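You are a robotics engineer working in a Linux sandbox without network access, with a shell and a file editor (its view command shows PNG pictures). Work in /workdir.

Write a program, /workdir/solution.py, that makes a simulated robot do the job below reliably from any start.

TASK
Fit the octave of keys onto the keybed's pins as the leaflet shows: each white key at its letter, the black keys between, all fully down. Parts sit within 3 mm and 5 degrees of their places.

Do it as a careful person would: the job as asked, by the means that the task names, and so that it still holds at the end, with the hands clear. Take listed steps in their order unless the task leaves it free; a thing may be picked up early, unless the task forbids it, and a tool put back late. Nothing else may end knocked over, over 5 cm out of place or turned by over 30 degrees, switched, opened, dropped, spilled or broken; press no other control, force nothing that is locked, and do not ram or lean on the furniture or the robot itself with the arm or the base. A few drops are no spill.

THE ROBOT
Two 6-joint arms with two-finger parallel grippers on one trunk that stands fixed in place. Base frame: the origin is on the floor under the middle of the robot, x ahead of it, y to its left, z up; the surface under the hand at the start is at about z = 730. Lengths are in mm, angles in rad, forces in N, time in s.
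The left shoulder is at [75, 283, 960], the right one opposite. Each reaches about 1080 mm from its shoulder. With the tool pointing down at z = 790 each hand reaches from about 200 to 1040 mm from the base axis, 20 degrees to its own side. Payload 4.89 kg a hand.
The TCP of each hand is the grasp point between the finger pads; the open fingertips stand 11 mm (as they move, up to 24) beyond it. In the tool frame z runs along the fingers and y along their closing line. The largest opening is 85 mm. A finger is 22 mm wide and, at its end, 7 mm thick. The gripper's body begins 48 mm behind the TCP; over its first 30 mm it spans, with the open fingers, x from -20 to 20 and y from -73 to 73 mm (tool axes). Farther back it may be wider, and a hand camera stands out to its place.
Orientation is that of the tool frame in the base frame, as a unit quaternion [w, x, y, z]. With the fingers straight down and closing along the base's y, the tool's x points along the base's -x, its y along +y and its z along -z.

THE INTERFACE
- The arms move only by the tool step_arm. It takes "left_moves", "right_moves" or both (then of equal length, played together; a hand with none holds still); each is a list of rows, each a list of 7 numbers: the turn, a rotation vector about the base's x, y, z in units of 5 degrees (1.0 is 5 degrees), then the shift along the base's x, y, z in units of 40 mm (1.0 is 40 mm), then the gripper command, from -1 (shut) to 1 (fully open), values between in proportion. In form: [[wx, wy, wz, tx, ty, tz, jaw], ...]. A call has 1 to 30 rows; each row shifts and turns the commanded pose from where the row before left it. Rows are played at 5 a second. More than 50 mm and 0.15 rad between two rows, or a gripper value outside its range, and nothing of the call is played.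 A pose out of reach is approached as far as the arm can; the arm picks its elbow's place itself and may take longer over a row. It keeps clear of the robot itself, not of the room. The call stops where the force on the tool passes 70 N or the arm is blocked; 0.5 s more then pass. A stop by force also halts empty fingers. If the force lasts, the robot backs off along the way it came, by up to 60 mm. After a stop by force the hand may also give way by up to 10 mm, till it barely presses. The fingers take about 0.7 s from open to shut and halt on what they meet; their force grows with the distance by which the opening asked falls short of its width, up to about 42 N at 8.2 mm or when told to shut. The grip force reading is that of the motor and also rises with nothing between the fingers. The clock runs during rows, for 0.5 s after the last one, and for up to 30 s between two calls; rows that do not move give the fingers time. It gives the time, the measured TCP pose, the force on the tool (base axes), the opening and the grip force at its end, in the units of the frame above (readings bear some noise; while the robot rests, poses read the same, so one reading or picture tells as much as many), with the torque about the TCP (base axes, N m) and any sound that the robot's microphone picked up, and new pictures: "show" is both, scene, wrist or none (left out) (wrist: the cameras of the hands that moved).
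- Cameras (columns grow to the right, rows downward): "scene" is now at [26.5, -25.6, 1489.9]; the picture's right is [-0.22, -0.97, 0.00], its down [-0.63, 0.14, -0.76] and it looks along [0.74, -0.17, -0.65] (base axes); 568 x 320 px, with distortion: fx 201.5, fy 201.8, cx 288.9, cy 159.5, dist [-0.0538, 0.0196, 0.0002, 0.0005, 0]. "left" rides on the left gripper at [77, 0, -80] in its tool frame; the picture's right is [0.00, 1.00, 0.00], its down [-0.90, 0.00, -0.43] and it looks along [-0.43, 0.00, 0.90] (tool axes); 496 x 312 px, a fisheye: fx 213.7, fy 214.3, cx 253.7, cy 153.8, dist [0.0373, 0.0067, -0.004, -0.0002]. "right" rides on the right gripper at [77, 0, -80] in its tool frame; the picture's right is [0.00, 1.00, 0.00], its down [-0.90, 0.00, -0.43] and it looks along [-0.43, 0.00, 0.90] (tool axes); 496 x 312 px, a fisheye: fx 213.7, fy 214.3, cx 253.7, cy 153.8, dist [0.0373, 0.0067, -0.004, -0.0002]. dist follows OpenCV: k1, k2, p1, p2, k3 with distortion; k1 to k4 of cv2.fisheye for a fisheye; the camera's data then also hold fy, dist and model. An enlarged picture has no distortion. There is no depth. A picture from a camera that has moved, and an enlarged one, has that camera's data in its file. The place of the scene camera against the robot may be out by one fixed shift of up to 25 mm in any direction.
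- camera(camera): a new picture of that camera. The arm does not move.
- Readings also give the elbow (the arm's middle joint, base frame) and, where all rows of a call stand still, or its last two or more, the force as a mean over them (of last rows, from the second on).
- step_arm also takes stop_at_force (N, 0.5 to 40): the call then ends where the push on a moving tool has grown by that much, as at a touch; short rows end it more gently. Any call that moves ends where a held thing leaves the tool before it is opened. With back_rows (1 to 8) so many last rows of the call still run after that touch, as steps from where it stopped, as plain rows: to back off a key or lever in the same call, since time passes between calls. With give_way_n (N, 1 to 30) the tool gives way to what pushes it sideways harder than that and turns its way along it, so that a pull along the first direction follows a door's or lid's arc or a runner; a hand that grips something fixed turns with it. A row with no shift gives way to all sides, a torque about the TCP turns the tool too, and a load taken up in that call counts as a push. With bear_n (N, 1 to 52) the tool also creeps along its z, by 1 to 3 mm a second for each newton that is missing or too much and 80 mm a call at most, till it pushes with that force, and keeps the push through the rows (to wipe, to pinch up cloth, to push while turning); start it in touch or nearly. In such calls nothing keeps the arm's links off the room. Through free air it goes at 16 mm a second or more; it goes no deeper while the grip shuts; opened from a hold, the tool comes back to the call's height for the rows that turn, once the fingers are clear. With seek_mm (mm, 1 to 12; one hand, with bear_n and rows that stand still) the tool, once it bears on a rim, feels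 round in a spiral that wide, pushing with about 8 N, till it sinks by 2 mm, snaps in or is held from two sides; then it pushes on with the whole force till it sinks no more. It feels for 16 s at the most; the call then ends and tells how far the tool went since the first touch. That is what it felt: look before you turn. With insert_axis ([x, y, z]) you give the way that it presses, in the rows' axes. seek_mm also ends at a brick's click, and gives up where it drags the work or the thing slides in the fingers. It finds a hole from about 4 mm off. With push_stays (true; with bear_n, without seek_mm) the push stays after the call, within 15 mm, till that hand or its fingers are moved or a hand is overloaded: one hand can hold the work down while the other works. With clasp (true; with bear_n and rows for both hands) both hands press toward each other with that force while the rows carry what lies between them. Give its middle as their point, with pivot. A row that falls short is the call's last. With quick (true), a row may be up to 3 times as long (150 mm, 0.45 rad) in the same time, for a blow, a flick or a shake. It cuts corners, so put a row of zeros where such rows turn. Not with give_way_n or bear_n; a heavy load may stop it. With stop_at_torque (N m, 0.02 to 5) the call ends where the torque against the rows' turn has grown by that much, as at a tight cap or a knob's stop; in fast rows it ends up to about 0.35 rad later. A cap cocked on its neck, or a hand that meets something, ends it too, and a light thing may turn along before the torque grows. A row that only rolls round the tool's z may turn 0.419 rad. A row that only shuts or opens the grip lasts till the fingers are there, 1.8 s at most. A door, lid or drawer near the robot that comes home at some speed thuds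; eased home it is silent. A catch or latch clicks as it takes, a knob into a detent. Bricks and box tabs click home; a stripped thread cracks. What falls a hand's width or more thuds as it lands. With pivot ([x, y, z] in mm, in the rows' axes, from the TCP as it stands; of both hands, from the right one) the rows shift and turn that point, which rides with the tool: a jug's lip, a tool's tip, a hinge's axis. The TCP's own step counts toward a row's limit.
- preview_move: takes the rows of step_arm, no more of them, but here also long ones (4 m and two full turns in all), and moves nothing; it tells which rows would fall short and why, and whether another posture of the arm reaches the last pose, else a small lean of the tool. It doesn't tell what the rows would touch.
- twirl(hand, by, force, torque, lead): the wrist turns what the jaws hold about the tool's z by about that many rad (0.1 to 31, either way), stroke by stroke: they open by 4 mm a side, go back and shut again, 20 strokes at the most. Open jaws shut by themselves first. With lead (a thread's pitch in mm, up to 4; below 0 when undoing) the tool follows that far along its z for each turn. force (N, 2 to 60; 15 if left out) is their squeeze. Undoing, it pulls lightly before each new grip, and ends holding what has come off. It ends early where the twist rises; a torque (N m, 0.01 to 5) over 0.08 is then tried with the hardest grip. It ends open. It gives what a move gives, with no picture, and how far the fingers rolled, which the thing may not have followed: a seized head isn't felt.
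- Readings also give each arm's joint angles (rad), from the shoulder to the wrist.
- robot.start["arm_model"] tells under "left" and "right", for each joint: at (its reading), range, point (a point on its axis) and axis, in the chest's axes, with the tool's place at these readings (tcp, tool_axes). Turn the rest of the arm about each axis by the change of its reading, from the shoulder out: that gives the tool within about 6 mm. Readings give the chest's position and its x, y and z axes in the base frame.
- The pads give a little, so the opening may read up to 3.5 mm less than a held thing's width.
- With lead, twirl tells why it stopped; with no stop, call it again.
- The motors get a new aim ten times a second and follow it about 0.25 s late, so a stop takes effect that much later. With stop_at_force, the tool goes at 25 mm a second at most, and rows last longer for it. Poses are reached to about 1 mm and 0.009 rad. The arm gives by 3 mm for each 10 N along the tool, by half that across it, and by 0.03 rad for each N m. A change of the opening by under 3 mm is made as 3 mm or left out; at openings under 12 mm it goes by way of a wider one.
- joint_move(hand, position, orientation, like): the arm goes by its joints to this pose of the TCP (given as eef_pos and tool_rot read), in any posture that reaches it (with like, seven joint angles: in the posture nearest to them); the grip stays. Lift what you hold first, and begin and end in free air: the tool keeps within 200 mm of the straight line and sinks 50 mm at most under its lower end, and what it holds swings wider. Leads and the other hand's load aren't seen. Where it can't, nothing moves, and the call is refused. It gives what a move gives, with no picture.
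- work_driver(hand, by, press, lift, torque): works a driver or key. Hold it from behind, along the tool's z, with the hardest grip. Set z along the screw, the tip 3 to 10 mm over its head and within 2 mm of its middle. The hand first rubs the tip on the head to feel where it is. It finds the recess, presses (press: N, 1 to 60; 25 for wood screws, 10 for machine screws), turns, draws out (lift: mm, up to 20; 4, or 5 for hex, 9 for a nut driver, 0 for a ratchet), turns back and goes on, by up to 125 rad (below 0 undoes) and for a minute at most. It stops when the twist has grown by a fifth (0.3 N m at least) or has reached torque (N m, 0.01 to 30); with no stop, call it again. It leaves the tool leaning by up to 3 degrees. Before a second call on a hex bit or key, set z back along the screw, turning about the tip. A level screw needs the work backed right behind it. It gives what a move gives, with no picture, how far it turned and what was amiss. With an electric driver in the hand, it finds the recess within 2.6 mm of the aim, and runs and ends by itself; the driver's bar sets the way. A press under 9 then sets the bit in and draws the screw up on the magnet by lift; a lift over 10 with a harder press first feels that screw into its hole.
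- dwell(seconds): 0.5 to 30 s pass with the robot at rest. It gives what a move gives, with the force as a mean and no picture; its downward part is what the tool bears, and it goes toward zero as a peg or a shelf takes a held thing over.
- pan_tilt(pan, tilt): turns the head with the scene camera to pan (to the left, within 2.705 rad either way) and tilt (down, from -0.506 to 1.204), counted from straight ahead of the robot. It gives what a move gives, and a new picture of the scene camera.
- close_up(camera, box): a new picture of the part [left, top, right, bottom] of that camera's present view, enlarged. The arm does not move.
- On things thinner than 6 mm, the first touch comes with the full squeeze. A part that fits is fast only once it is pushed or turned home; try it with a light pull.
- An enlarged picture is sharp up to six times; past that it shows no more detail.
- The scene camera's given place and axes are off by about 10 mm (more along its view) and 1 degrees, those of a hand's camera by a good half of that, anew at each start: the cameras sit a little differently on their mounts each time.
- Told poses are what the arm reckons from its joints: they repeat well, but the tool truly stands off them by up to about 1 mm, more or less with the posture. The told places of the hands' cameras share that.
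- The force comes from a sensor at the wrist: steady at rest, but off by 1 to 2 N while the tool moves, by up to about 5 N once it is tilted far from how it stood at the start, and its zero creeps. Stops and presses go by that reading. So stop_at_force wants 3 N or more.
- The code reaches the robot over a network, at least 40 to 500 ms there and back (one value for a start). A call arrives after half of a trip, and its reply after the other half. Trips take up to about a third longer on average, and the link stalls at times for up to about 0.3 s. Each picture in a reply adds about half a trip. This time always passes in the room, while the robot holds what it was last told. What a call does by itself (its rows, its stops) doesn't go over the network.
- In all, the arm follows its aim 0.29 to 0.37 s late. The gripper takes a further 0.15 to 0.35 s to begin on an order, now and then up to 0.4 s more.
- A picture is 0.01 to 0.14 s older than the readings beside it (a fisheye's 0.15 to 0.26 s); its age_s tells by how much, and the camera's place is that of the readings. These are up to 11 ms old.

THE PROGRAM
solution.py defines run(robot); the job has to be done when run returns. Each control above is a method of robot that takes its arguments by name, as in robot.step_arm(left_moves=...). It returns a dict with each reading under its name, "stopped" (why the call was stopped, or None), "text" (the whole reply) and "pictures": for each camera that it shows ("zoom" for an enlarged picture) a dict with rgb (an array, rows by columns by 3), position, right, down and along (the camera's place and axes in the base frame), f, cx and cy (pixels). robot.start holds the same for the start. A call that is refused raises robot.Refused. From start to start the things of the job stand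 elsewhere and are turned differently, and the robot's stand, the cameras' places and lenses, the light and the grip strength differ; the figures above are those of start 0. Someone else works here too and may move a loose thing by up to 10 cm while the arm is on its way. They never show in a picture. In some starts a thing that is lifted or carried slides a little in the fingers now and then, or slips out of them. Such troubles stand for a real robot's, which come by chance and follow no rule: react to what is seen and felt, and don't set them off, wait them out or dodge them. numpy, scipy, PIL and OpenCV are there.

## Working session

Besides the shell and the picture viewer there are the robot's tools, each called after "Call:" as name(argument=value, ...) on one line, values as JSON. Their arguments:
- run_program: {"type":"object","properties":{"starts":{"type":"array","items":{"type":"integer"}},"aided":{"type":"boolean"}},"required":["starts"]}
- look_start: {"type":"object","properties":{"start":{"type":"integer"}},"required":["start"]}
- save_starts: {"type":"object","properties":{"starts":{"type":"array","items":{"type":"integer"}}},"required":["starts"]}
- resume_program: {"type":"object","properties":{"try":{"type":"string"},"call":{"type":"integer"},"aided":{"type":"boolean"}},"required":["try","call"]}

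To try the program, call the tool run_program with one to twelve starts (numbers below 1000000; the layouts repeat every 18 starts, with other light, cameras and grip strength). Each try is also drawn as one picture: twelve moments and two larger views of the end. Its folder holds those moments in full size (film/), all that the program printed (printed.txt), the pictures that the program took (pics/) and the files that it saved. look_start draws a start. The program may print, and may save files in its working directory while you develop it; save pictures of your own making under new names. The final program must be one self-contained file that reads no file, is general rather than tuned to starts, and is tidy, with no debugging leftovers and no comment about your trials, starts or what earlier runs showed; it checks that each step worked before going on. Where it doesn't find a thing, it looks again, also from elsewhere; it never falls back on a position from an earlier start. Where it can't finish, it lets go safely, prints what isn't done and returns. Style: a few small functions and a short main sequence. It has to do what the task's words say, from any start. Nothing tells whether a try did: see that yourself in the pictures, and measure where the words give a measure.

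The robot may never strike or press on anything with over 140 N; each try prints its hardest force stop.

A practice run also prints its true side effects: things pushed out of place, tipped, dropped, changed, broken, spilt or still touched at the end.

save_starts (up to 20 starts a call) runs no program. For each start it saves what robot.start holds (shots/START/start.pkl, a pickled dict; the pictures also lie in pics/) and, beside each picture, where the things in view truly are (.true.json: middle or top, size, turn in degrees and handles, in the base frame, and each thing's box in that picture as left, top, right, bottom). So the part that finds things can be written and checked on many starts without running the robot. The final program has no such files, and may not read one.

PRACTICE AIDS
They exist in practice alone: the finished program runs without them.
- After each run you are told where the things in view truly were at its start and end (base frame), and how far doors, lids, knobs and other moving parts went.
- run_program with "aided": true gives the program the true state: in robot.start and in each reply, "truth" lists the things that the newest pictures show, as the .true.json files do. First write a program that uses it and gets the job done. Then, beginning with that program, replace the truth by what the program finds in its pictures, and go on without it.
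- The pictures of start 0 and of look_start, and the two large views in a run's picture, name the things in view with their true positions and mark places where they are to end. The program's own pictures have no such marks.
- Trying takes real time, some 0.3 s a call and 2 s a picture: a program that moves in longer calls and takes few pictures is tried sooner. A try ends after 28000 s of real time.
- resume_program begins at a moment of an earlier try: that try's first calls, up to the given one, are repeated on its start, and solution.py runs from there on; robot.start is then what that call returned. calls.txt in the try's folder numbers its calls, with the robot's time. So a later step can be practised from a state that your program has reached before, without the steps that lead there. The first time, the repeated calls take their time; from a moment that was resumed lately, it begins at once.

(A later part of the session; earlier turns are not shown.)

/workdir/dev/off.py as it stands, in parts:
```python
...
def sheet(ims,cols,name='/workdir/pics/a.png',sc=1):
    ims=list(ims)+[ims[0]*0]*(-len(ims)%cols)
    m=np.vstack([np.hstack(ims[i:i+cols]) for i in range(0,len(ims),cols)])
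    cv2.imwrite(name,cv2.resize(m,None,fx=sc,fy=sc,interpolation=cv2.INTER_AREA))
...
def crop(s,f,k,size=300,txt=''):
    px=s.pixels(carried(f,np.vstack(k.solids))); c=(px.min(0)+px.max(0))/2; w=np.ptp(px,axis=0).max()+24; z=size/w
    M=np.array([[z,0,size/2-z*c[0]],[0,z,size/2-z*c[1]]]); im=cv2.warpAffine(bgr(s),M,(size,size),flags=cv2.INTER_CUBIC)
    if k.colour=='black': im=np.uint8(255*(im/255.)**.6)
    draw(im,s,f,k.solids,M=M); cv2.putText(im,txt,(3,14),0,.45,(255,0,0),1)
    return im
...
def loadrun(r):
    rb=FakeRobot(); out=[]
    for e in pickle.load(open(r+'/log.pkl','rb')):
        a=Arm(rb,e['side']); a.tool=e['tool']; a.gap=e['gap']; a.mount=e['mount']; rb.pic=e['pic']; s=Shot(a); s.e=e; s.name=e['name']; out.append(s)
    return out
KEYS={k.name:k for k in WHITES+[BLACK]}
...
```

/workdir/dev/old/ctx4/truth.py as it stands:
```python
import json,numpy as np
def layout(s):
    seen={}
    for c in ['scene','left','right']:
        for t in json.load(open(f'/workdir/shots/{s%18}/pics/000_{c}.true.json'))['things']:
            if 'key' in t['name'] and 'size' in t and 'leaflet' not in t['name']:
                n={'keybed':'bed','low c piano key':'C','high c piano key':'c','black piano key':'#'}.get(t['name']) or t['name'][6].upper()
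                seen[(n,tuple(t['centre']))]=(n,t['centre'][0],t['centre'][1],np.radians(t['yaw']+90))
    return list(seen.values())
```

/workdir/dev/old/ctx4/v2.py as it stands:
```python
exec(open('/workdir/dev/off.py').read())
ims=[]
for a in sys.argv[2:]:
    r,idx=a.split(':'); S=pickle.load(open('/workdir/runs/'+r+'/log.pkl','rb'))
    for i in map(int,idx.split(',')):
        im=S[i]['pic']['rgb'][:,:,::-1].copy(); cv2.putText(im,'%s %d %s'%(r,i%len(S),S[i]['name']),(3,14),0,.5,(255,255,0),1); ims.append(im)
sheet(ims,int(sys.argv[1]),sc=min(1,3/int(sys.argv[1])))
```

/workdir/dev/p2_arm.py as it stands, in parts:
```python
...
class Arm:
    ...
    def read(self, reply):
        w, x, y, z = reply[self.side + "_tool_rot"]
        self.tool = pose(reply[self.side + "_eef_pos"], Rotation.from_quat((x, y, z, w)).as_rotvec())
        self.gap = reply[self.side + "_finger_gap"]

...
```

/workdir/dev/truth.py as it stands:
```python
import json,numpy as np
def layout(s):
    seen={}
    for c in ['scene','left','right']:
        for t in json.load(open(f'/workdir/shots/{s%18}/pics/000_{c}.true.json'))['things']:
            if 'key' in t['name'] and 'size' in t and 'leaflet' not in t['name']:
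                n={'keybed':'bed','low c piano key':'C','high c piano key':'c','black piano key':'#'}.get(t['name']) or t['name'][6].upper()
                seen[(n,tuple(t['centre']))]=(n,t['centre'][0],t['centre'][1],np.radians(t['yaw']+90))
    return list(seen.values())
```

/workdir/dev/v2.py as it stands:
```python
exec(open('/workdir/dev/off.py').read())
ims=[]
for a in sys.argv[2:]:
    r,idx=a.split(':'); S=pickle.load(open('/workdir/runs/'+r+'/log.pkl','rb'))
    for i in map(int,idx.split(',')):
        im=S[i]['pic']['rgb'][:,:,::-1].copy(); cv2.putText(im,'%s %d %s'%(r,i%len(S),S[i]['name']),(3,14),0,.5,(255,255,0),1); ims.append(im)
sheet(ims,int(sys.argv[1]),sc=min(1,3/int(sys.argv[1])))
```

Call:
run_program(starts=[51,52,53,54,55,56,57,58,61,62,63,64])

```text
start 51: the program ran to its end; ended at 524 s after 266 calls; force stops 0; side effects: none; picture: runs/017_start51/film.png
truly, at the start (base frame, mm): keybed middle [814.0, 76.0, 746.0], turned -92.0 degrees; low c piano key middle [761.0, -131.0, 740.0], turned -92.0 degrees; white d piano key middle [779.0, 332.0, 740.0], turned -95.0 degrees; white e piano key middle [734.0, 221.0, 740.0], turned -92.0 degrees; white f piano key middle [843.0, -285.0, 740.0], turned -70.0 degrees; white g piano key middle [810.0, 403.0, 740.0], turned -93.0 degrees; white a piano key middle [730.0, -191.0, 740.0], turned -97.0 degrees; white b piano key middle [785.0, -75.0, 740.0], turned -95.0 degrees; high c piano key middle [778.0, 278.0, 740.0], turned -89.0 degrees; black piano key middle [943.0, 364.0, 746.0], turned -105.0 degrees; black piano key middle [910.0, 303.0, 746.0], turned -102.0 degrees; black piano key middle [867.0, 213.0, 746.0], turned -86.0 degrees; black piano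 key middle [923.0, -94.0, 746.0], turned -92.0 degrees; black piano key middle [883.0, -188.0, 746.0], turned -103.0 degrees; green jack plug middle [654.0, -390.0, 737.0], turned -90.0 degrees; green jack plug middle [654.0, -430.0, 737.0], turned -90.0 degrees
truly, at the end (base frame, mm): keybed middle [814.0, 76.0, 746.0], turned -92.0 degrees; low c piano key middle [824.0, 158.0, 759.0], turned -92.0 degrees; white d piano key middle [823.0, 134.0, 759.0], turned -93.0 degrees; white e piano key middle [823.0, 111.0, 759.0], turned -92.0 degrees; white f piano key middle [821.0, 88.0, 759.0], turned -93.0 degrees; white g piano key middle [820.0, 64.0, 759.0], turned -92.0 degrees; white a piano key middle [819.0, 41.0, 759.0], turned -92.0 degrees; white b piano key middle [818.0, 17.0, 759.0], turned -92.0 degrees; high c piano key middle [817.0, -7.0, 759.0], turned -93.0 degrees; black piano key middle [844.0, 25.0, 765.0], turned -92.0 degrees; black piano key middle [849.0, 119.0, 765.0], turned -92.0 degrees; black piano key middle [850.0, 148.0, 765.0], turned -92.0 degrees; black piano key middle [847.0, 77.0, 765.0], turned -92.0 degrees; black piano key middle [845.0, 52.0, 765.0], turned -92.0 degrees; green patchbay lead middle [532.0, -410.0, 733.0]; red patchbay lead middle [524.0, -490.0, 733.0]
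   STOPPED stopped in row 1 (right hand): the held thing left the tool; the commanded pose is now the measured one
With 6 keys fitted: stopped in row 1 (right hand): the held thing left the tool; the commanded pose is now the measured one

start 52: the program ran to its end; ended at 459 s after 247 calls; force stops 0; side effects: none; picture: runs/017_start52/film.png
truly, at the start (base frame, mm): keybed middle [867.0, 69.0, 746.0], turned -78.0 degrees; low c piano key middle [730.0, -158.0, 740.0], turned -91.0 degrees; white d piano key middle [635.0, 322.0, 740.0], turned -90.0 degrees; white e piano key middle [667.0, 134.0, 740.0], turned -71.0 degrees; white f piano key middle [891.0, -248.0, 740.0], turned -82.0 degrees; white g piano key middle [649.0, 387.0, 740.0], turned -71.0 degrees; white a piano key middle [904.0, -200.0, 740.0], turned -89.0 degrees; white b piano key middle [737.0, -110.0, 740.0], turned -84.0 degrees; high c piano key middle [663.0, 272.0, 740.0], turned -91.0 degrees; black piano key middle [897.0, 365.0, 746.0], turned -73.0 degrees; black piano key middle [911.0, 277.0, 746.0], turned -75.0 degrees; black piano key middle [850.0, 226.0, 746.0], turned -77.0 degrees; black piano key middle [901.0, -93.0, 746.0], turned -93.0 degrees; black piano key middle [916.0, -136.0, 746.0], turned -78.0 degrees; green jack plug middle [654.0, -390.0, 737.0], turned -90.0 degrees; green patchbay lead middle [532.0, -410.0, 733.0]
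truly, at the end (base frame, mm): keybed middle [867.0, 69.0, 746.0], turned -78.0 degrees; low c piano key middle [857.0, 151.0, 759.0], turned -78.0 degrees; white d piano key middle [862.0, 127.0, 759.0], turned -78.0 degrees; white e piano key middle [867.0, 104.0, 759.0], turned -78.0 degrees; white f piano key middle [872.0, 82.0, 759.0], turned -78.0 degrees; white g piano key middle [876.0, 58.0, 759.0], turned -78.0 degrees; white a piano key middle [881.0, 36.0, 759.0], turned -78.0 degrees; white b piano key middle [886.0, 13.0, 759.0], turned -78.0 degrees; high c piano key middle [891.0, -11.0, 759.0], turned -78.0 degrees; black piano key middle [909.0, 27.0, 765.0], turned -78.0 degrees; black piano key middle [891.0, 119.0, 765.0], turned -78.0 degrees; black piano key middle [884.0, 147.0, 765.0], turned -78.0 degrees; black piano key middle [899.0, 78.0, 765.0], turned -78.0 degrees; black piano key middle [904.0, 52.0, 765.0], turned -78.0 degrees; green patchbay lead middle [532.0, -410.0, 733.0]; red patchbay lead middle [524.0, -490.0, 733.0]

start 53: the program ran to its end; ended at 489 s after 261 calls; force stops 0; side effects: none; picture: runs/017_start53/film.png
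truly, at the start (base frame, mm): keybed middle [759.0, 165.0, 746.0], turned -156.0 degrees; low c piano key middle [730.0, -37.0, 740.0], turned -94.0 degrees; white d piano key middle [785.0, 430.0, 740.0], turned -90.0 degrees; white e piano key middle [757.0, 322.0, 740.0], turned -88.0 degrees; white f piano key middle [706.0, -164.0, 740.0], turned -113.0 degrees; white g piano key middle [834.0, 486.0, 740.0], turned -93.0 degrees; white a piano key middle [840.0, -82.0, 740.0], turned -89.0 degrees; white b piano key middle [763.0, 14.0, 740.0], turned -90.0 degrees; high c piano key middle [769.0, 378.0, 740.0], turned -88.0 degrees; black piano key middle [985.0, 443.0, 746.0], turned -115.0 degrees; black piano key middle [950.0, 386.0, 746.0], turned -87.0 degrees; black piano key middle [969.0, 327.0, 746.0], turned -88.0 degrees; black piano key middle [899.0, 3.0, 746.0], turned -67.0 degrees; black piano key middle [910.0, -47.0, 746.0], turned -89.0 degrees; green jack plug middle [654.0, -290.0, 737.0], turned -90.0 degrees; green jack plug middle [654.0, -330.0, 737.0], turned -90.0 degrees
truly, at the end (base frame, mm): keybed middle [759.0, 165.0, 746.0], turned -156.0 degrees; low c piano key middle [837.0, 192.0, 759.0], turned -156.0 degrees; white d piano key middle [815.0, 183.0, 759.0], turned -156.0 degrees; white e piano key middle [794.0, 173.0, 759.0], turned -156.0 degrees; white f piano key middle [773.0, 164.0, 759.0], turned -156.0 degrees; white g piano key middle [751.0, 155.0, 759.0], turned -157.0 degrees; white a piano key middle [730.0, 145.0, 759.0], turned -156.0 degrees; white b piano key middle [707.0, 135.0, 759.0], turned -156.0 degrees; high c piano key middle [687.0, 125.0, 759.0], turned -156.0 degrees; black piano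 key middle [727.0, 115.0, 765.0], turned -156.0 degrees; black piano key middle [751.0, 125.0, 765.0], turned -156.0 degrees; black piano key middle [774.0, 136.0, 765.0], turned -156.0 degrees; black piano key middle [839.0, 164.0, 765.0], turned -156.0 degrees; black piano key middle [813.0, 153.0, 765.0], turned -156.0 degrees; red patchbay lead middle [524.0, -390.0, 733.0]; white patchbay lead middle [532.0, -470.0, 733.0]
With 1 keys fitted: the grip missed the key

start 54: the program ran to its end; ended at 524 s after 266 calls; force stops 0; side effects: none; picture: runs/017_start54/film.png
truly, at the start (base frame, mm): keybed middle [807.0, 118.0, 746.0], turned -106.0 degrees; low c piano key middle [722.0, -82.0, 740.0], turned -88.0 degrees; white d piano key middle [780.0, 382.0, 740.0], turned -90.0 degrees; white e piano key middle [783.0, 280.0, 740.0], turned -87.0 degrees; white f piano key middle [806.0, -196.0, 740.0], turned -86.0 degrees; white g piano key middle [826.0, 434.0, 740.0], turned -98.0 degrees; white a piano key middle [800.0, -138.0, 740.0], turned -97.0 degrees; white b piano key middle [763.0, -36.0, 740.0], turned -90.0 degrees; high c piano key middle [770.0, 330.0, 740.0], turned -84.0 degrees; black piano key middle [914.0, 359.0, 746.0], turned -84.0 degrees; black piano key middle [926.0, 320.0, 746.0], turned -92.0 degrees; black piano key middle [923.0, 270.0, 746.0], turned -87.0 degrees; black piano key middle [916.0, -44.0, 746.0], turned -91.0 degrees; black piano key middle [907.0, -87.0, 746.0], turned -82.0 degrees; envelope module middle [758.0, 525.0, 753.0], turned -89.0 degrees; green jack plug middle [654.0, -340.0, 737.0], turned -90.0 degrees
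truly, at the end (base frame, mm): keybed middle [807.0, 118.0, 746.0], turned -106.0 degrees; low c piano key middle [836.0, 196.0, 759.0], turned -106.0 degrees; white d piano key middle [830.0, 173.0, 759.0], turned -106.0 degrees; white e piano key middle [823.0, 150.0, 759.0], turned -106.0 degrees; white f piano key middle [818.0, 128.0, 759.0], turned -106.0 degrees; white g piano key middle [811.0, 105.0, 759.0], turned -106.0 degrees; white a piano key middle [804.0, 83.0, 759.0], turned -106.0 degrees; white b piano key middle [798.0, 60.0, 759.0], turned -105.0 degrees; high c piano key middle [792.0, 38.0, 759.0], turned -106.0 degrees; black piano key middle [826.0, 62.0, 765.0], turned -106.0 degrees; black piano key middle [851.0, 153.0, 765.0], turned -106.0 degrees; black piano key middle [859.0, 180.0, 765.0], turned -106.0 degrees; black piano key middle [840.0, 111.0, 765.0], turned -106.0 degrees; black piano key middle [833.0, 87.0, 765.0], turned -106.0 degrees; red patchbay lead middle [524.0, -440.0, 733.0]; green patchbay lead middle [532.0, -360.0, 733.0]

start 55: the program ran to its end; ended at 530 s after 245 calls; force stops 0; side effects: none; picture: runs/017_start55/film.png
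truly, at the start (base frame, mm): keybed middle [788.0, 69.0, 746.0], turned -82.0 degrees; low c piano key middle [756.0, -130.0, 740.0], turned -95.0 degrees; white d piano key middle [742.0, 324.0, 740.0], turned -91.0 degrees; white e piano key middle [786.0, 223.0, 740.0], turned -87.0 degrees; white f piano key middle [790.0, -288.0, 740.0], turned -70.0 degrees; white g piano key middle [826.0, 380.0, 740.0], turned -104.0 degrees; white a piano key middle [674.0, -200.0, 740.0], turned -91.0 degrees; white b piano key middle [763.0, -86.0, 740.0], turned -90.0 degrees; high c piano key middle [785.0, 272.0, 740.0], turned -94.0 degrees; black piano key middle [957.0, 349.0, 746.0], turned -102.0 degrees; black piano key middle [933.0, 285.0, 746.0], turned -97.0 degrees; black piano key middle [930.0, 216.0, 746.0], turned -97.0 degrees; black piano key middle [862.0, -173.0, 746.0], turned -90.0 degrees; black piano key middle [907.0, -126.0, 746.0], turned -97.0 degrees; green jack plug middle [654.0, -390.0, 737.0], turned -90.0 degrees; green jack plug middle [654.0, -430.0, 737.0], turned -90.0 degrees
truly, at the end (base frame, mm): keybed middle [788.0, 69.0, 746.0], turned -82.0 degrees; low c piano key middle [783.0, 152.0, 759.0], turned -82.0 degrees; white d piano key middle [787.0, 128.0, 759.0], turned -82.0 degrees; white e piano key middle [790.0, 106.0, 759.0], turned -82.0 degrees; white f piano key middle [793.0, 82.0, 759.0], turned -82.0 degrees; white g piano key middle [797.0, 59.0, 759.0], turned -82.0 degrees; white a piano key middle [800.0, 36.0, 759.0], turned -82.0 degrees; white b piano key middle [803.0, 12.0, 759.0], turned -82.0 degrees; high c piano key middle [807.0, -11.0, 759.0], turned -82.0 degrees; black piano key middle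 [827.0, 25.0, 765.0], turned -82.0 degrees; black piano key middle [814.0, 118.0, 765.0], turned -82.0 degrees; black piano key middle [810.0, 146.0, 765.0], turned -82.0 degrees; black piano key middle [824.0, 50.0, 765.0], turned -82.0 degrees; black piano key middle [820.0, 76.0, 765.0], turned -82.0 degrees; green patchbay lead middle [532.0, -410.0, 733.0]; red patchbay lead middle [524.0, -489.0, 733.0]

start 56: the program ran to its end; ended at 960 s after 422 calls; force stops 0; side effects: none; picture: runs/017_start56/film.png
truly, at the start (base frame, mm): keybed middle [840.0, 63.0, 746.0], turned -81.0 degrees; low c piano key middle [649.0, -33.0, 740.0], turned -87.0 degrees; white d piano key middle [769.0, 328.0, 740.0], turned -91.0 degrees; white e piano key middle [675.0, 224.0, 740.0], turned -102.0 degrees; white f piano key middle [841.0, -284.0, 740.0], turned -85.0 degrees; white g piano key middle [704.0, 382.0, 740.0], turned -100.0 degrees; white a piano key middle [785.0, -190.0, 740.0], turned -98.0 degrees; white b piano key middle [714.0, -85.0, 740.0], turned -91.0 degrees; high c piano key middle [732.0, 284.0, 740.0], turned -92.0 degrees; black piano key middle [810.0, 238.0, 746.0], turned -85.0 degrees; black piano key middle [924.0, 270.0, 746.0], turned -95.0 degrees; black piano key middle [921.0, 226.0, 746.0], turned -86.0 degrees; black piano key middle [893.0, -116.0, 746.0], turned -92.0 degrees; black piano key middle [929.0, -184.0, 746.0], turned -95.0 degrees; envelope module middle [758.0, 475.0, 753.0], turned -89.0 degrees; green jack plug middle [654.0, -390.0, 737.0], turned -90.0 degrees
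truly, at the end (base frame, mm): keybed middle [840.0, 63.0, 746.0], turned -81.0 degrees; low c piano key middle [833.0, 145.0, 759.0], turned -81.0 degrees; white d piano key middle [838.0, 122.0, 759.0], turned -81.0 degrees; white e piano key middle [841.0, 98.0, 759.0], turned -81.0 degrees; white f piano key middle [845.0, 76.0, 759.0], turned -81.0 degrees; white g piano key middle [848.0, 53.0, 759.0], turned -81.0 degrees; white a piano key middle [852.0, 29.0, 759.0], turned -81.0 degrees; white b piano key middle [856.0, 6.0, 759.0], turned -81.0 degrees; high c piano key middle [859.0, -17.0, 759.0], turned -81.0 degrees; black piano key middle [876.0, 45.0, 765.0], turned -81.0 degrees; black piano key middle [880.0, 19.0, 765.0], turned -81.0 degrees; black piano key middle [861.0, 140.0, 765.0], turned -81.0 degrees; black piano key middle [866.0, 112.0, 765.0], turned -81.0 degrees; black piano key middle [872.0, 71.0, 765.0], turned -81.0 degrees; green patchbay lead middle [532.0, -410.0, 733.0]; red patchbay lead middle [524.0, -490.0, 733.0]
   STOPPED stopped in row 6 (left hand): the held thing left the tool; the commanded pose is now the measured one
With 9 keys fitted: stopped in row 6 (left hand): the held thing left the tool; the commanded pose is now the measured one
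With 9 keys fitted: the grip missed the key
   STOPPED stopped in row 23 (right hand): the held thing left the tool; the commanded pose is now the measured one
With 9 keys fitted: stopped in row 23 (right hand): the held thing left the tool; the commanded pose is now the measured one
   STOPPED stopped in row 2 (left hand): the held thing left the tool; the commanded pose is now the measured one
With 9 keys fitted: stopped in row 2 (left hand): the held thing left the tool; the commanded pose is now the measured one

start 57: the program ran to its end; ended at 593 s after 270 calls; force stops 0; side effects: none; picture: runs/017_start57/film.png
truly, at the start (base frame, mm): keybed middle [791.0, 83.0, 746.0], turned 90.0 degrees; low c piano key middle [727.0, -147.0, 740.0], turned -91.0 degrees; white d piano key middle [727.0, 328.0, 740.0], turned -84.0 degrees; white e piano key middle [773.0, 223.0, 740.0], turned -93.0 degrees; white f piano key middle [725.0, -279.0, 740.0], turned -76.0 degrees; white g piano key middle [765.0, 398.0, 740.0], turned -94.0 degrees; white a piano key middle [808.0, -194.0, 740.0], turned -94.0 degrees; white b piano key middle [766.0, -95.0, 740.0], turned -99.0 degrees; high c piano key middle [767.0, 277.0, 740.0], turned -85.0 degrees; black piano key middle [932.0, 343.0, 746.0], turned -77.0 degrees; black piano key middle [929.0, 278.0, 746.0], turned -77.0 degrees; black piano key middle [927.0, 226.0, 746.0], turned -105.0 degrees; black piano key middle [919.0, -57.0, 746.0], turned -97.0 degrees; black piano key middle [921.0, -111.0, 746.0], turned -69.0 degrees; envelope module middle [758.0, 475.0, 753.0], turned -89.0 degrees; green jack plug middle [654.0, -390.0, 737.0], turned -90.0 degrees
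truly, at the end (base frame, mm): keybed middle [791.0, 83.0, 746.0], turned 90.0 degrees; low c piano key middle [784.0, 1.0, 759.0], turned 90.0 degrees; white d piano key middle [784.0, 24.0, 759.0], turned 90.0 degrees; white e piano key middle [784.0, 48.0, 759.0], turned 90.0 degrees; white f piano key middle [784.0, 71.0, 759.0], turned 90.0 degrees; white g piano key middle [785.0, 95.0, 759.0], turned 90.0 degrees; white a piano key middle [784.0, 119.0, 759.0], turned 90.0 degrees; white b piano key middle [785.0, 142.0, 759.0], turned 90.0 degrees; high c piano key middle [785.0, 166.0, 759.0], turned 90.0 degrees; black piano key middle [758.0, 133.0, 765.0], turned 90.0 degrees; black piano key middle [758.0, 107.0, 765.0], turned 90.0 degrees; black piano key middle [759.0, 81.0, 765.0], turned 90.0 degrees; black piano key middle [758.0, 11.0, 765.0], turned 90.0 degrees; black piano key middle [758.0, 39.0, 765.0], turned 90.0 degrees; green patchbay lead middle [532.0, -410.0, 733.0]; red patchbay lead middle [524.0, -490.0, 733.0]

start 58: the program ran to its end; ended at 648 s after 272 calls; force stops 0; side effects: none; picture: runs/017_start58/film.png
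truly, at the start (base frame, mm): keybed middle [873.0, 66.0, 746.0], turned -94.0 degrees; low c piano key middle [787.0, -136.0, 740.0], turned -92.0 degrees; white d piano key middle [785.0, 321.0, 740.0], turned -91.0 degrees; white e piano key middle [654.0, 162.0, 740.0], turned 68.0 degrees; white f piano key middle [772.0, -285.0, 740.0], turned -63.0 degrees; white g piano key middle [703.0, 414.0, 740.0], turned -91.0 degrees; white a piano key middle [733.0, -197.0, 740.0], turned -93.0 degrees; white b piano key middle [669.0, -26.0, 740.0], turned -99.0 degrees; high c piano key middle [772.0, 277.0, 740.0], turned -89.0 degrees; black piano key middle [936.0, 371.0, 746.0], turned -126.0 degrees; black piano key middle [934.0, 286.0, 746.0], turned -90.0 degrees; black piano key middle [896.0, 233.0, 746.0], turned -92.0 degrees; black piano key middle [900.0, -81.0, 746.0], turned -94.0 degrees; black piano key middle [941.0, -176.0, 746.0], turned -84.0 degrees; green jack plug middle [654.0, -390.0, 737.0], turned -90.0 degrees; green patchbay lead middle [532.0, -410.0, 733.0]
truly, at the end (base frame, mm): keybed middle [873.0, 66.0, 746.0], turned -94.0 degrees; low c piano key middle [885.0, 147.0, 759.0], turned -94.0 degrees; white d piano key middle [883.0, 124.0, 759.0], turned -94.0 degrees; white e piano key middle [882.0, 100.0, 759.0], turned -94.0 degrees; white f piano key middle [880.0, 78.0, 759.0], turned -94.0 degrees; white g piano key middle [879.0, 54.0, 759.0], turned -94.0 degrees; white a piano key middle [878.0, 30.0, 759.0], turned -94.0 degrees; white b piano key middle [877.0, 7.0, 759.0], turned -93.0 degrees; high c piano key middle [874.0, -17.0, 759.0], turned -93.0 degrees; black piano key middle [903.0, 15.0, 765.0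], turned -93.0 degrees; black piano key middle [909.0, 109.0, 765.0], turned -93.0 degrees; black piano key middle [910.0, 136.0, 765.0], turned -94.0 degrees; black piano key middle [906.0, 67.0, 765.0], turned -93.0 degrees; black piano key middle [904.0, 41.0, 765.0], turned -94.0 degrees; green patchbay lead middle [532.0, -410.0, 733.0]; red patchbay lead middle [524.0, -490.0, 733.0]
   STOPPED stopped in row 2 (left hand): the held thing left the tool; the commanded pose is now the measured one
With 2 keys fitted: stopped in row 2 (left hand): the held thing left the tool; the commanded pose is now the measured one
With 5 keys fitted: the grip missed the key

start 61: the program ran to its end; ended at 554 s after 268 calls; force stops 0; side effects: none; picture: runs/017_start61/film.png
truly, at the start (base frame, mm): keybed middle [796.0, 84.0, 746.0], turned -90.0 degrees; low c piano key middle [767.0, -145.0, 740.0], turned -81.0 degrees; white d piano key middle [737.0, 324.0, 740.0], turned -94.0 degrees; white e piano key middle [775.0, 226.0, 740.0], turned -88.0 degrees; white f piano key middle [764.0, -292.0, 740.0], turned -76.0 degrees; white g piano key middle [756.0, 406.0, 740.0], turned -87.0 degrees; white a piano key middle [764.0, -200.0, 740.0], turned -89.0 degrees; white b piano key middle [813.0, -86.0, 740.0], turned -96.0 degrees; high c piano key middle [792.0, 275.0, 740.0], turned -87.0 degrees; black piano key middle [1005.0, 309.0, 746.0], turned -82.0 degrees; black piano key middle [923.0, 275.0, 746.0], turned -89.0 degrees; black piano key middle [912.0, 232.0, 746.0], turned -91.0 degrees; black piano key middle [928.0, -35.0, 746.0], turned 165.0 degrees; black piano key middle [908.0, -178.0, 746.0], turned -62.0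 degrees; envelope module middle [758.0, 475.0, 753.0], turned -89.0 degrees; oscillator module middle [758.0, 560.0, 753.0], turned -93.0 degrees
truly, at the end (base frame, mm): keybed middle [796.0, 84.0, 746.0], turned -90.0 degrees; low c piano key middle [802.0, 166.0, 759.0], turned -90.0 degrees; white d piano key middle [802.0, 143.0, 759.0], turned -90.0 degrees; white e piano key middle [802.0, 119.0, 759.0], turned -89.0 degrees; white f piano key middle [803.0, 96.0, 759.0], turned -90.0 degrees; white g piano key middle [803.0, 72.0, 759.0], turned -90.0 degrees; white a piano key middle [803.0, 49.0, 759.0], turned -89.0 degrees; white b piano key middle [804.0, 26.0, 759.0], turned -90.0 degrees; high c piano key middle [804.0, 2.0, 759.0], turned -89.0 degrees; black piano key middle [829.0, 35.0, 765.0], turned -89.0 degrees; black piano key middle [828.0, 128.0, 765.0], turned -90.0 degrees; black piano key middle [829.0, 157.0, 765.0], turned -90.0 degrees; black piano key middle [829.0, 61.0, 765.0], turned -89.0 degrees; black piano key middle [829.0, 86.0, 765.0], turned -90.0 degrees; green patchbay lead middle [532.0, -410.0, 733.0]; red patchbay lead middle [524.0, -490.0, 733.0]

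start 62: the program ran to its end; ended at 536 s after 266 calls; force stops 0; side effects: none; picture: runs/017_start62/film.png
truly, at the start (base frame, mm): keybed middle [780.0, 66.0, 746.0], turned -85.0 degrees; low c piano key middle [763.0, -138.0, 740.0], turned -92.0 degrees; white d piano key middle [793.0, 337.0, 740.0], turned -95.0 degrees; white e piano key middle [812.0, 225.0, 740.0], turned -85.0 degrees; white f piano key middle [834.0, -285.0, 740.0], turned -91.0 degrees; white g piano key middle [747.0, 398.0, 740.0], turned -97.0 degrees; white a piano key middle [810.0, -189.0, 740.0], turned -98.0 degrees; white b piano key middle [738.0, -85.0, 740.0], turned -94.0 degrees; high c piano key middle [770.0, 285.0, 740.0], turned -92.0 degrees; black piano key middle [950.0, 337.0, 746.0], turned -88.0 degrees; black piano key middle [931.0, 284.0, 746.0], turned -87.0 degrees; black piano key middle [936.0, 215.0, 746.0], turned 43.0 degrees; black piano key middle [932.0, -104.0, 746.0], turned -77.0 degrees; black piano key middle [951.0, -185.0, 746.0], turned -99.0 degrees; envelope module middle [758.0, 475.0, 753.0], turned -89.0 degrees; oscillator module middle [758.0, 560.0, 753.0], turned -93.0 degrees
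truly, at the end (base frame, mm): keybed middle [780.0, 66.0, 746.0], turned -85.0 degrees; low c piano key middle [779.0, 148.0, 759.0], turned -85.0 degrees; white d piano key middle [782.0, 125.0, 759.0], turned -85.0 degrees; white e piano key middle [784.0, 102.0, 759.0], turned -85.0 degrees; white f piano key middle [786.0, 78.0, 759.0], turned -85.0 degrees; white g piano key middle [788.0, 55.0, 759.0], turned -85.0 degrees; white a piano key middle [791.0, 31.0, 759.0], turned -85.0 degrees; white b piano key middle [792.0, 8.0, 759.0], turned -85.0 degrees; high c piano key middle [794.0, -16.0, 759.0], turned -84.0 degrees; black piano key middle [818.0, 20.0, 765.0], turned -84.0 degrees; black piano key middle [809.0, 113.0, 765.0], turned -85.0 degrees; black piano key middle [806.0, 141.0, 765.0], turned -85.0 degrees; black piano key middle [812.0, 71.0, 765.0], turned -85.0 degrees; black piano key middle [815.0, 45.0, 765.0], turned -85.0 degrees; green patchbay lead middle [532.0, -410.0, 733.0]; red patchbay lead middle [524.0, -490.0, 733.0]
   STOPPED stopped in row 5 (left hand): the held thing left the tool; the commanded pose is now the measured one
With 0 keys fitted: stopped in row 5 (left hand): the held thing left the tool; the commanded pose is now the measured one

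start 63: the program ran to its end; ended at 1074 s after 456 calls; force stops 0; side effects: none; picture: runs/017_start63/film.png
truly, at the start (base frame, mm): keybed middle [819.0, 70.0, 746.0], turned -94.0 degrees; low c piano key middle [777.0, -157.0, 740.0], turned -90.0 degrees; white d piano key middle [765.0, 323.0, 740.0], turned -89.0 degrees; white e piano key middle [764.0, 219.0, 740.0], turned -89.0 degrees; white f piano key middle [810.0, -287.0, 740.0], turned -109.0 degrees; white g piano key middle [660.0, 390.0, 740.0], turned -72.0 degrees; white a piano key middle [792.0, -196.0, 740.0], turned -91.0 degrees; white b piano key middle [637.0, 4.0, 740.0], turned -121.0 degrees; high c piano key middle [743.0, 269.0, 740.0], turned -90.0 degrees; black piano key middle [902.0, 371.0, 746.0], turned -71.0 degrees; black piano key middle [931.0, 319.0, 746.0], turned -85.0 degrees; black piano key middle [907.0, 237.0, 746.0], turned -66.0 degrees; black piano key middle [898.0, -74.0, 746.0], turned -77.0 degrees; black piano key middle [910.0, -120.0, 746.0], turned -79.0 degrees; green jack plug middle [654.0, -390.0, 737.0], turned -90.0 degrees; green patchbay lead middle [532.0, -410.0, 733.0]
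truly, at the end (base frame, mm): keybed middle [819.0, 70.0, 746.0], turned -94.0 degrees; low c piano key middle [832.0, 151.0, 759.0], turned -93.0 degrees; white d piano key middle [830.0, 128.0, 759.0], turned -94.0 degrees; white e piano key middle [829.0, 104.0, 759.0], turned -94.0 degrees; white f piano key middle [827.0, 81.0, 759.0], turned -93.0 degrees; white g piano key middle [826.0, 58.0, 759.0], turned -93.0 degrees; white a piano key middle [824.0, 35.0, 759.0], turned -94.0 degrees; white b piano key middle [823.0, 10.0, 759.0], turned -94.0 degrees; high c piano key middle [821.0, -12.0, 759.0], turned -94.0 degrees; black piano key middle [850.0, 18.0, 765.0], turned -93.0 degrees; black piano key middle [851.0, 44.0, 765.0], turned -93.0 degrees; black piano key middle [857.0, 141.0, 765.0], turned -94.0 degrees; black piano key middle [855.0, 112.0, 765.0], turned -94.0 degrees; black piano key middle [852.0, 70.0, 765.0], turned -94.0 degrees; green patchbay lead middle [532.0, -410.0, 733.0]; red patchbay lead middle [524.0, -490.0, 733.0]
   STOPPED stopped in row 7 (left hand): the held thing left the tool; the commanded pose is now the measured one
With 0 keys fitted: stopped in row 7 (left hand): the held thing left the tool; the commanded pose is now the measured one
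With 0 keys fitted: the key is not where it was
   STOPPED stopped in row 2 (left hand): the held thing left the tool; the commanded pose is now the measured one
With 7 keys fitted: stopped in row 2 (left hand): the held thing left the tool; the commanded pose is now the measured one

start 64: the program ran to its end; ended at 667 s after 274 calls; force stops 0; side effects: none; picture: runs/017_start64/film.png
truly, at the start (base frame, mm): keybed middle [763.0, 67.0, 746.0], turned 23.0 degrees; low c piano key middle [763.0, -126.0, 740.0], turned -91.0 degrees; white d piano key middle [791.0, 326.0, 740.0], turned -84.0 degrees; white e piano key middle [779.0, 227.0, 740.0], turned -86.0 degrees; white f piano key middle [743.0, -274.0, 740.0], turned -64.0 degrees; white g piano key middle [833.0, 390.0, 740.0], turned -85.0 degrees; white a piano key middle [758.0, -183.0, 740.0], turned -92.0 degrees; white b piano key middle [763.0, -86.0, 740.0], turned -90.0 degrees; high c piano key middle [769.0, 278.0, 740.0], turned -88.0 degrees; black piano key middle [938.0, 338.0, 746.0], turned -103.0 degrees; black piano key middle [924.0, 265.0, 746.0], turned -98.0 degrees; black piano key middle [912.0, 219.0, 746.0], turned -80.0 degrees; black piano key middle [913.0, -85.0, 746.0], turned -83.0 degrees; black piano key middle [896.0, -188.0, 746.0], turned -79.0 degrees; envelope module middle [758.0, 475.0, 753.0], turned -89.0 degrees; green jack plug middle [654.0, -390.0, 737.0], turned -90.0 degrees
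truly, at the end (base frame, mm): keybed middle [763.0, 67.0, 746.0], turned 23.0 degrees; low c piano key middle [685.0, 40.0, 759.0], turned 23.0 degrees; white d piano key middle [706.0, 49.0, 759.0], turned 23.0 degrees; white e piano key middle [728.0, 59.0, 759.0], turned 23.0 degrees; white f piano key middle [749.0, 69.0, 759.0], turned 23.0 degrees; white g piano key middle [771.0, 77.0, 759.0], turned 23.0 degrees; white a piano key middle [793.0, 87.0, 759.0], turned 23.0 degrees; white b piano key middle [814.0, 96.0, 759.0], turned 23.0 degrees; high c piano key middle [836.0, 105.0, 759.0], turned 23.0 degrees; black piano key middle [771.0, 106.0, 765.0], turned 23.0 degrees; black piano key middle [748.0, 96.0, 765.0], turned 23.0 degrees; black piano key middle [683.0, 68.0, 765.0], turned 23.0 degrees; black piano key middle [709.0, 79.0, 765.0], turned 22.0 degrees; black piano key middle [796.0, 117.0, 765.0], turned 23.0 degrees; green patchbay lead middle [532.0, -410.0, 733.0]; red patchbay lead middle [524.0, -490.0, 733.0]
With 1 keys fitted: the grip missed the key
```

```bash
cd /workdir; export OMP_NUM_THREADS=1; python3 dev/v2.py 4 $(for s in 51 52 53 54 55 56 57 58 61 62 63 64; do echo 017_start$s:-1; done) && for s in 56 63; do grep -v "plan\|press\|down\|grasp\|follow\|meeting\|check" runs/017_start$s/trace.txt | grep -v "hover.*agrees=0.9\|seat#.*agrees=0.9" | cut -c1-140; echo; done; for s in runs/017*; do grep "survey" $s/trace.txt | head -1; done | tr '\n' ';'
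```

```text
  27 calibrate agrees=[9.7 8.5 9.2 9.1] mount=[4.9 1.5 -2.1 0.1 -0.2 -0.6]
  53 calibrate agrees=[9.8 9.8 9.8 9.5] mount=[1.6 0.4 -6.3 0.3 0.2 0.1]
 102 survey n=13
 277 seat#33 key=B seen=[-0.2 0.1 -0.1 -0.0 -0.3 -0.1] agrees=0.87 bed=[-0.3 -0.2 0.1 -0.0 0.0 0.1] sure=0.95 filled=6
 306 seat#35 key=C (high) seen=[-0.2 0.0 0.2 0.0 0.0 0.5] agrees=0.88 bed=[-1.6 0.3 1.1 -0.0 0.1 0.6] sure=0.94 filled=7
 321 hover#36 key=black seen=[2.2 0.6 0.0 0.0 0.0 0.3] agrees=0.76
 353 setback why=stopped in row 6 (left hand): the held thing left the tool; the commanded pose is now the measured one gap=0.00 at=[866.9 1
 369 lying#42 x=866.90 y=111.40 key=black n=3 merit=0.73 place=[867.1 126.5 759.0 -170.8 0.0 23.7]
 393 lying#46 x=867.07 y=126.47 key=black n=4 merit=0.77 place=[867.2 127.1 757.5 -171.5 0.0 26.5]
 393 survey n=4
 422 hover#47 key=black seen=[2.1 -10.1 -0.0 -0.0 0.0 0.1] agrees=0.68
 428 setback why=the grip missed the key gap=0.00 at=[833.9 109.8 804.0]
 450 lying#51 x=834.41 y=109.40 key=black n=3 merit=0.65 place=[863.8 134.6 776.8 -170.2 1.0 6.9]
 475 lying#55 x=863.83 y=134.62 key=black n=4 merit=0.75 place=[864.9 130.2 783.2 -168.9 2.0 36.5]
 475 survey n=4
 503 shove blocked=False start=[803.3 109.4 796.1] at=[846.4 117.3 796.3]
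 514 lying#58 x=864.87 y=130.19 key=black n=3 merit=0.71 place=[901.4 128.3 758.2 -170.5 0.0 13.3]
 538 lying#62 x=901.38 y=128.32 key=black n=4 merit=0.82 place=[903.5 109.4 770.8 9.9 1.0 16.6]
 563 hand over heading=200 flip=0 x=0
 597 setback why=stopped in row 23 (right hand): the held thing left the tool; the commanded pose is now the measured one gap=0.00 at=[531.9
 619 lying#68 x=531.32 y=49.74 key=black n=3 merit=0.86 place=[522.9 29.5 736.6 -38.3 3.0 0.7]
 619 survey n=4
 640 hover#69 key=black seen=[1.0 0.1 -0.0 0.0 -0.0 -0.0] agrees=0.89
 647 setback why=stopped in row 2 (left hand): the held thing left the tool; the commanded pose is now the measured one gap=0.00 at=[924.1 2
 664 lying#73 x=923.90 y=269.95 key=black n=3 merit=0.82 place=[930.6 259.2 735.7 -0.6 3.0 1.2]
 686 lying#77 x=930.55 y=259.21 key=black n=4 merit=0.90 place=[930.3 258.9 736.6 -0.3 3.0 1.3]
 686 survey n=4
 709 hover#78 key=black seen=[0.1 -0.1 -0.6 0.0 0.0 0.0] agrees=0.69
 716 hand over heading=0 flip=0 x=-32
 758 lying#82 x=498.50 y=122.00 key=black n=3 merit=0.92 place=[530.6 122.5 729.7 0.5 0.0 0.4]
 836 hover#87 key=black seen=[0.4 -0.3 -0.0 0.0 0.2 0.0] agrees=0.82
 843 hand over heading=0 flip=0 x=-32
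 884 lying#91 x=497.90 y=62.20 key=black n=3 merit=0.89 place=[529.3 63.1 729.8 0.5 0.0 0.6]
 954 end#97 bed=[-1.5 0.2 1.2 0.0 0.0 0.7]

  27 calibrate agrees=[9.9 9.6 9.9 9.5] mount=[6.5 6.8 4.1 -0.1 0.4 0.2]
  53 calibrate agrees=[9.9 9.7 9.9 9.6] mount=[0.7 -0.7 -0.8 -0.8 -0.1 -0.3]
  89 survey n=13
 106 setback why=stopped in row 7 (left hand): the held thing left the tool; the commanded pose is now the measured one gap=0.00 at=[812.9 6
 121 lying#21 x=812.96 y=63.36 key=C n=3 merit=0.36 place=[937.5 -4.9 764.1 -91.0 1.0 44.6]
 252 survey n=12
 267 lying#48 x=840 y=70.52 key=C n=3 merit=0.37 place=[967.9 109.0 734.9 89.3 3.0 38.9]
 296 lying#51 x=710 y=70.52 key=C n=3 merit=0.47 place=[764.6 63.8 749.5 -93.2 3.0 22.8]
 324 lying#54 x=840 y=-59.48 key=C n=3 merit=0.87 place=[802.9 -59.7 759.7 30.9 2.0 7.8]
 342 hover#55 key=C seen=[-0.8 -0.8 -0.1 -0.0 0.0 2.7] agrees=0.26
 342 setback why=the key is not where it was gap=23.60 at=[795.4 -69.7 840.6]
 367 lying#59 x=795.35 y=-69.94 key=C n=3 merit=0.77 place=[733.5 -96.8 749.8 29.4 2.0 0.4]
 395 lying#63 x=733.47 y=-96.80 key=C n=4 merit=0.94 place=[733.7 -96.9 749.8 29.4 2.0 0.4]
 395 survey n=13
 421 hover#64 key=C seen=[0.6 -0.3 0.1 0.0 0.0 -0.0] agrees=0.88
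 428 hand over heading=0 flip=0 x=-32
 447 hand over heading=180 flip=0 x=0
 507 lying#69 x=530.20 y=135.10 key=C n=3 merit=1.08 place=[532.0 130.0 729.3 0.4 0.0 0.2]
 704 seat#83 key=B seen=[-0.3 0.7 -0.0 -0.0 -0.1 0.4] agrees=0.88 bed=[0.5 -0.8 -0.1 -0.0 -0.1 0.3] sure=0.97 filled=6
 726 setback why=stopped in row 2 (left hand): the held thing left the tool; the commanded pose is now the measured one gap=0.00 at=[743.5 2
 744 lying#88 x=743.30 y=268.80 key=C (high) n=3 merit=0.82 place=[744.3 322.3 740.8 -175.8 3.0 0.2]
 770 lying#92 x=744.30 y=322.31 key=C (high) n=4 merit=0.97 place=[744.6 322.1 740.9 4.2 1.0 0.6]
 770 survey n=6
 802 hand over heading=180 flip=0 x=-32
 862 lying#97 x=498.90 y=69.90 key=C (high) n=3 merit=1.07 place=[530.9 68.9 729.8 0.0 0.0 0.2]
1068 end#113 bed=[0.6 -1.0 -0.3 -0.0 -0.1 0.3]

  98 survey n=13;  96 survey n=13;  94 survey n=13; 106 survey n=13; 107 survey n=13; 102 survey n=13;  95 survey n=13;  99 survey n=13; 110 survey n=13; 104 survey n=13;  89 survey n=13; 115 survey n=13;
```

View /workdir/pics/a.png

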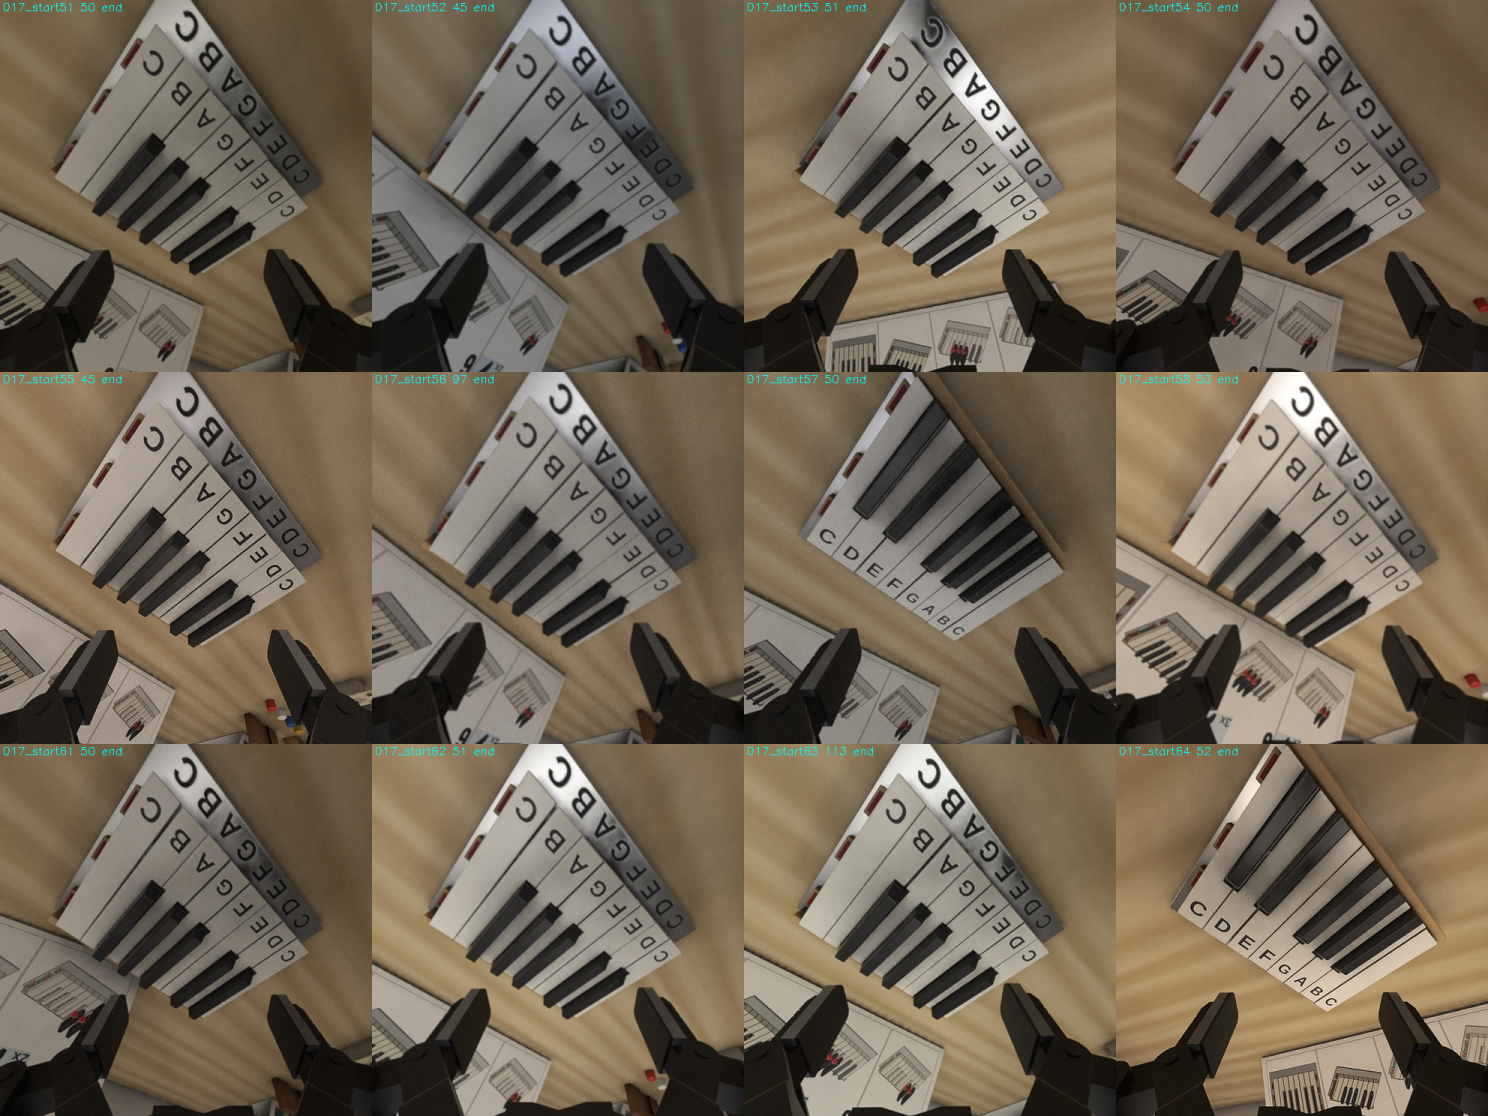

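```bash
cd /workdir; export OMP_NUM_THREADS=1; cat > dev/t28.py <<'E'
exec(open('/workdir/dev/off.py').read())
S=loadrun('/workdir/runs/'+sys.argv[1]); ims=[]
for i in map(int,sys.argv[2:]):
    e=S[i].e; row=[crop(s,e['place'],KEYS[e['key']],370,'%d m=%.2f'%(i,e['merit'])) for s in S[i-e['n']+1:i+1]]
    ims+=row+[row[0]*0]*(4-len(row))
sheet(ims,4)
E
python3 dev/t28.py 017_start56 46 55 62
```

```text
(no output)
```

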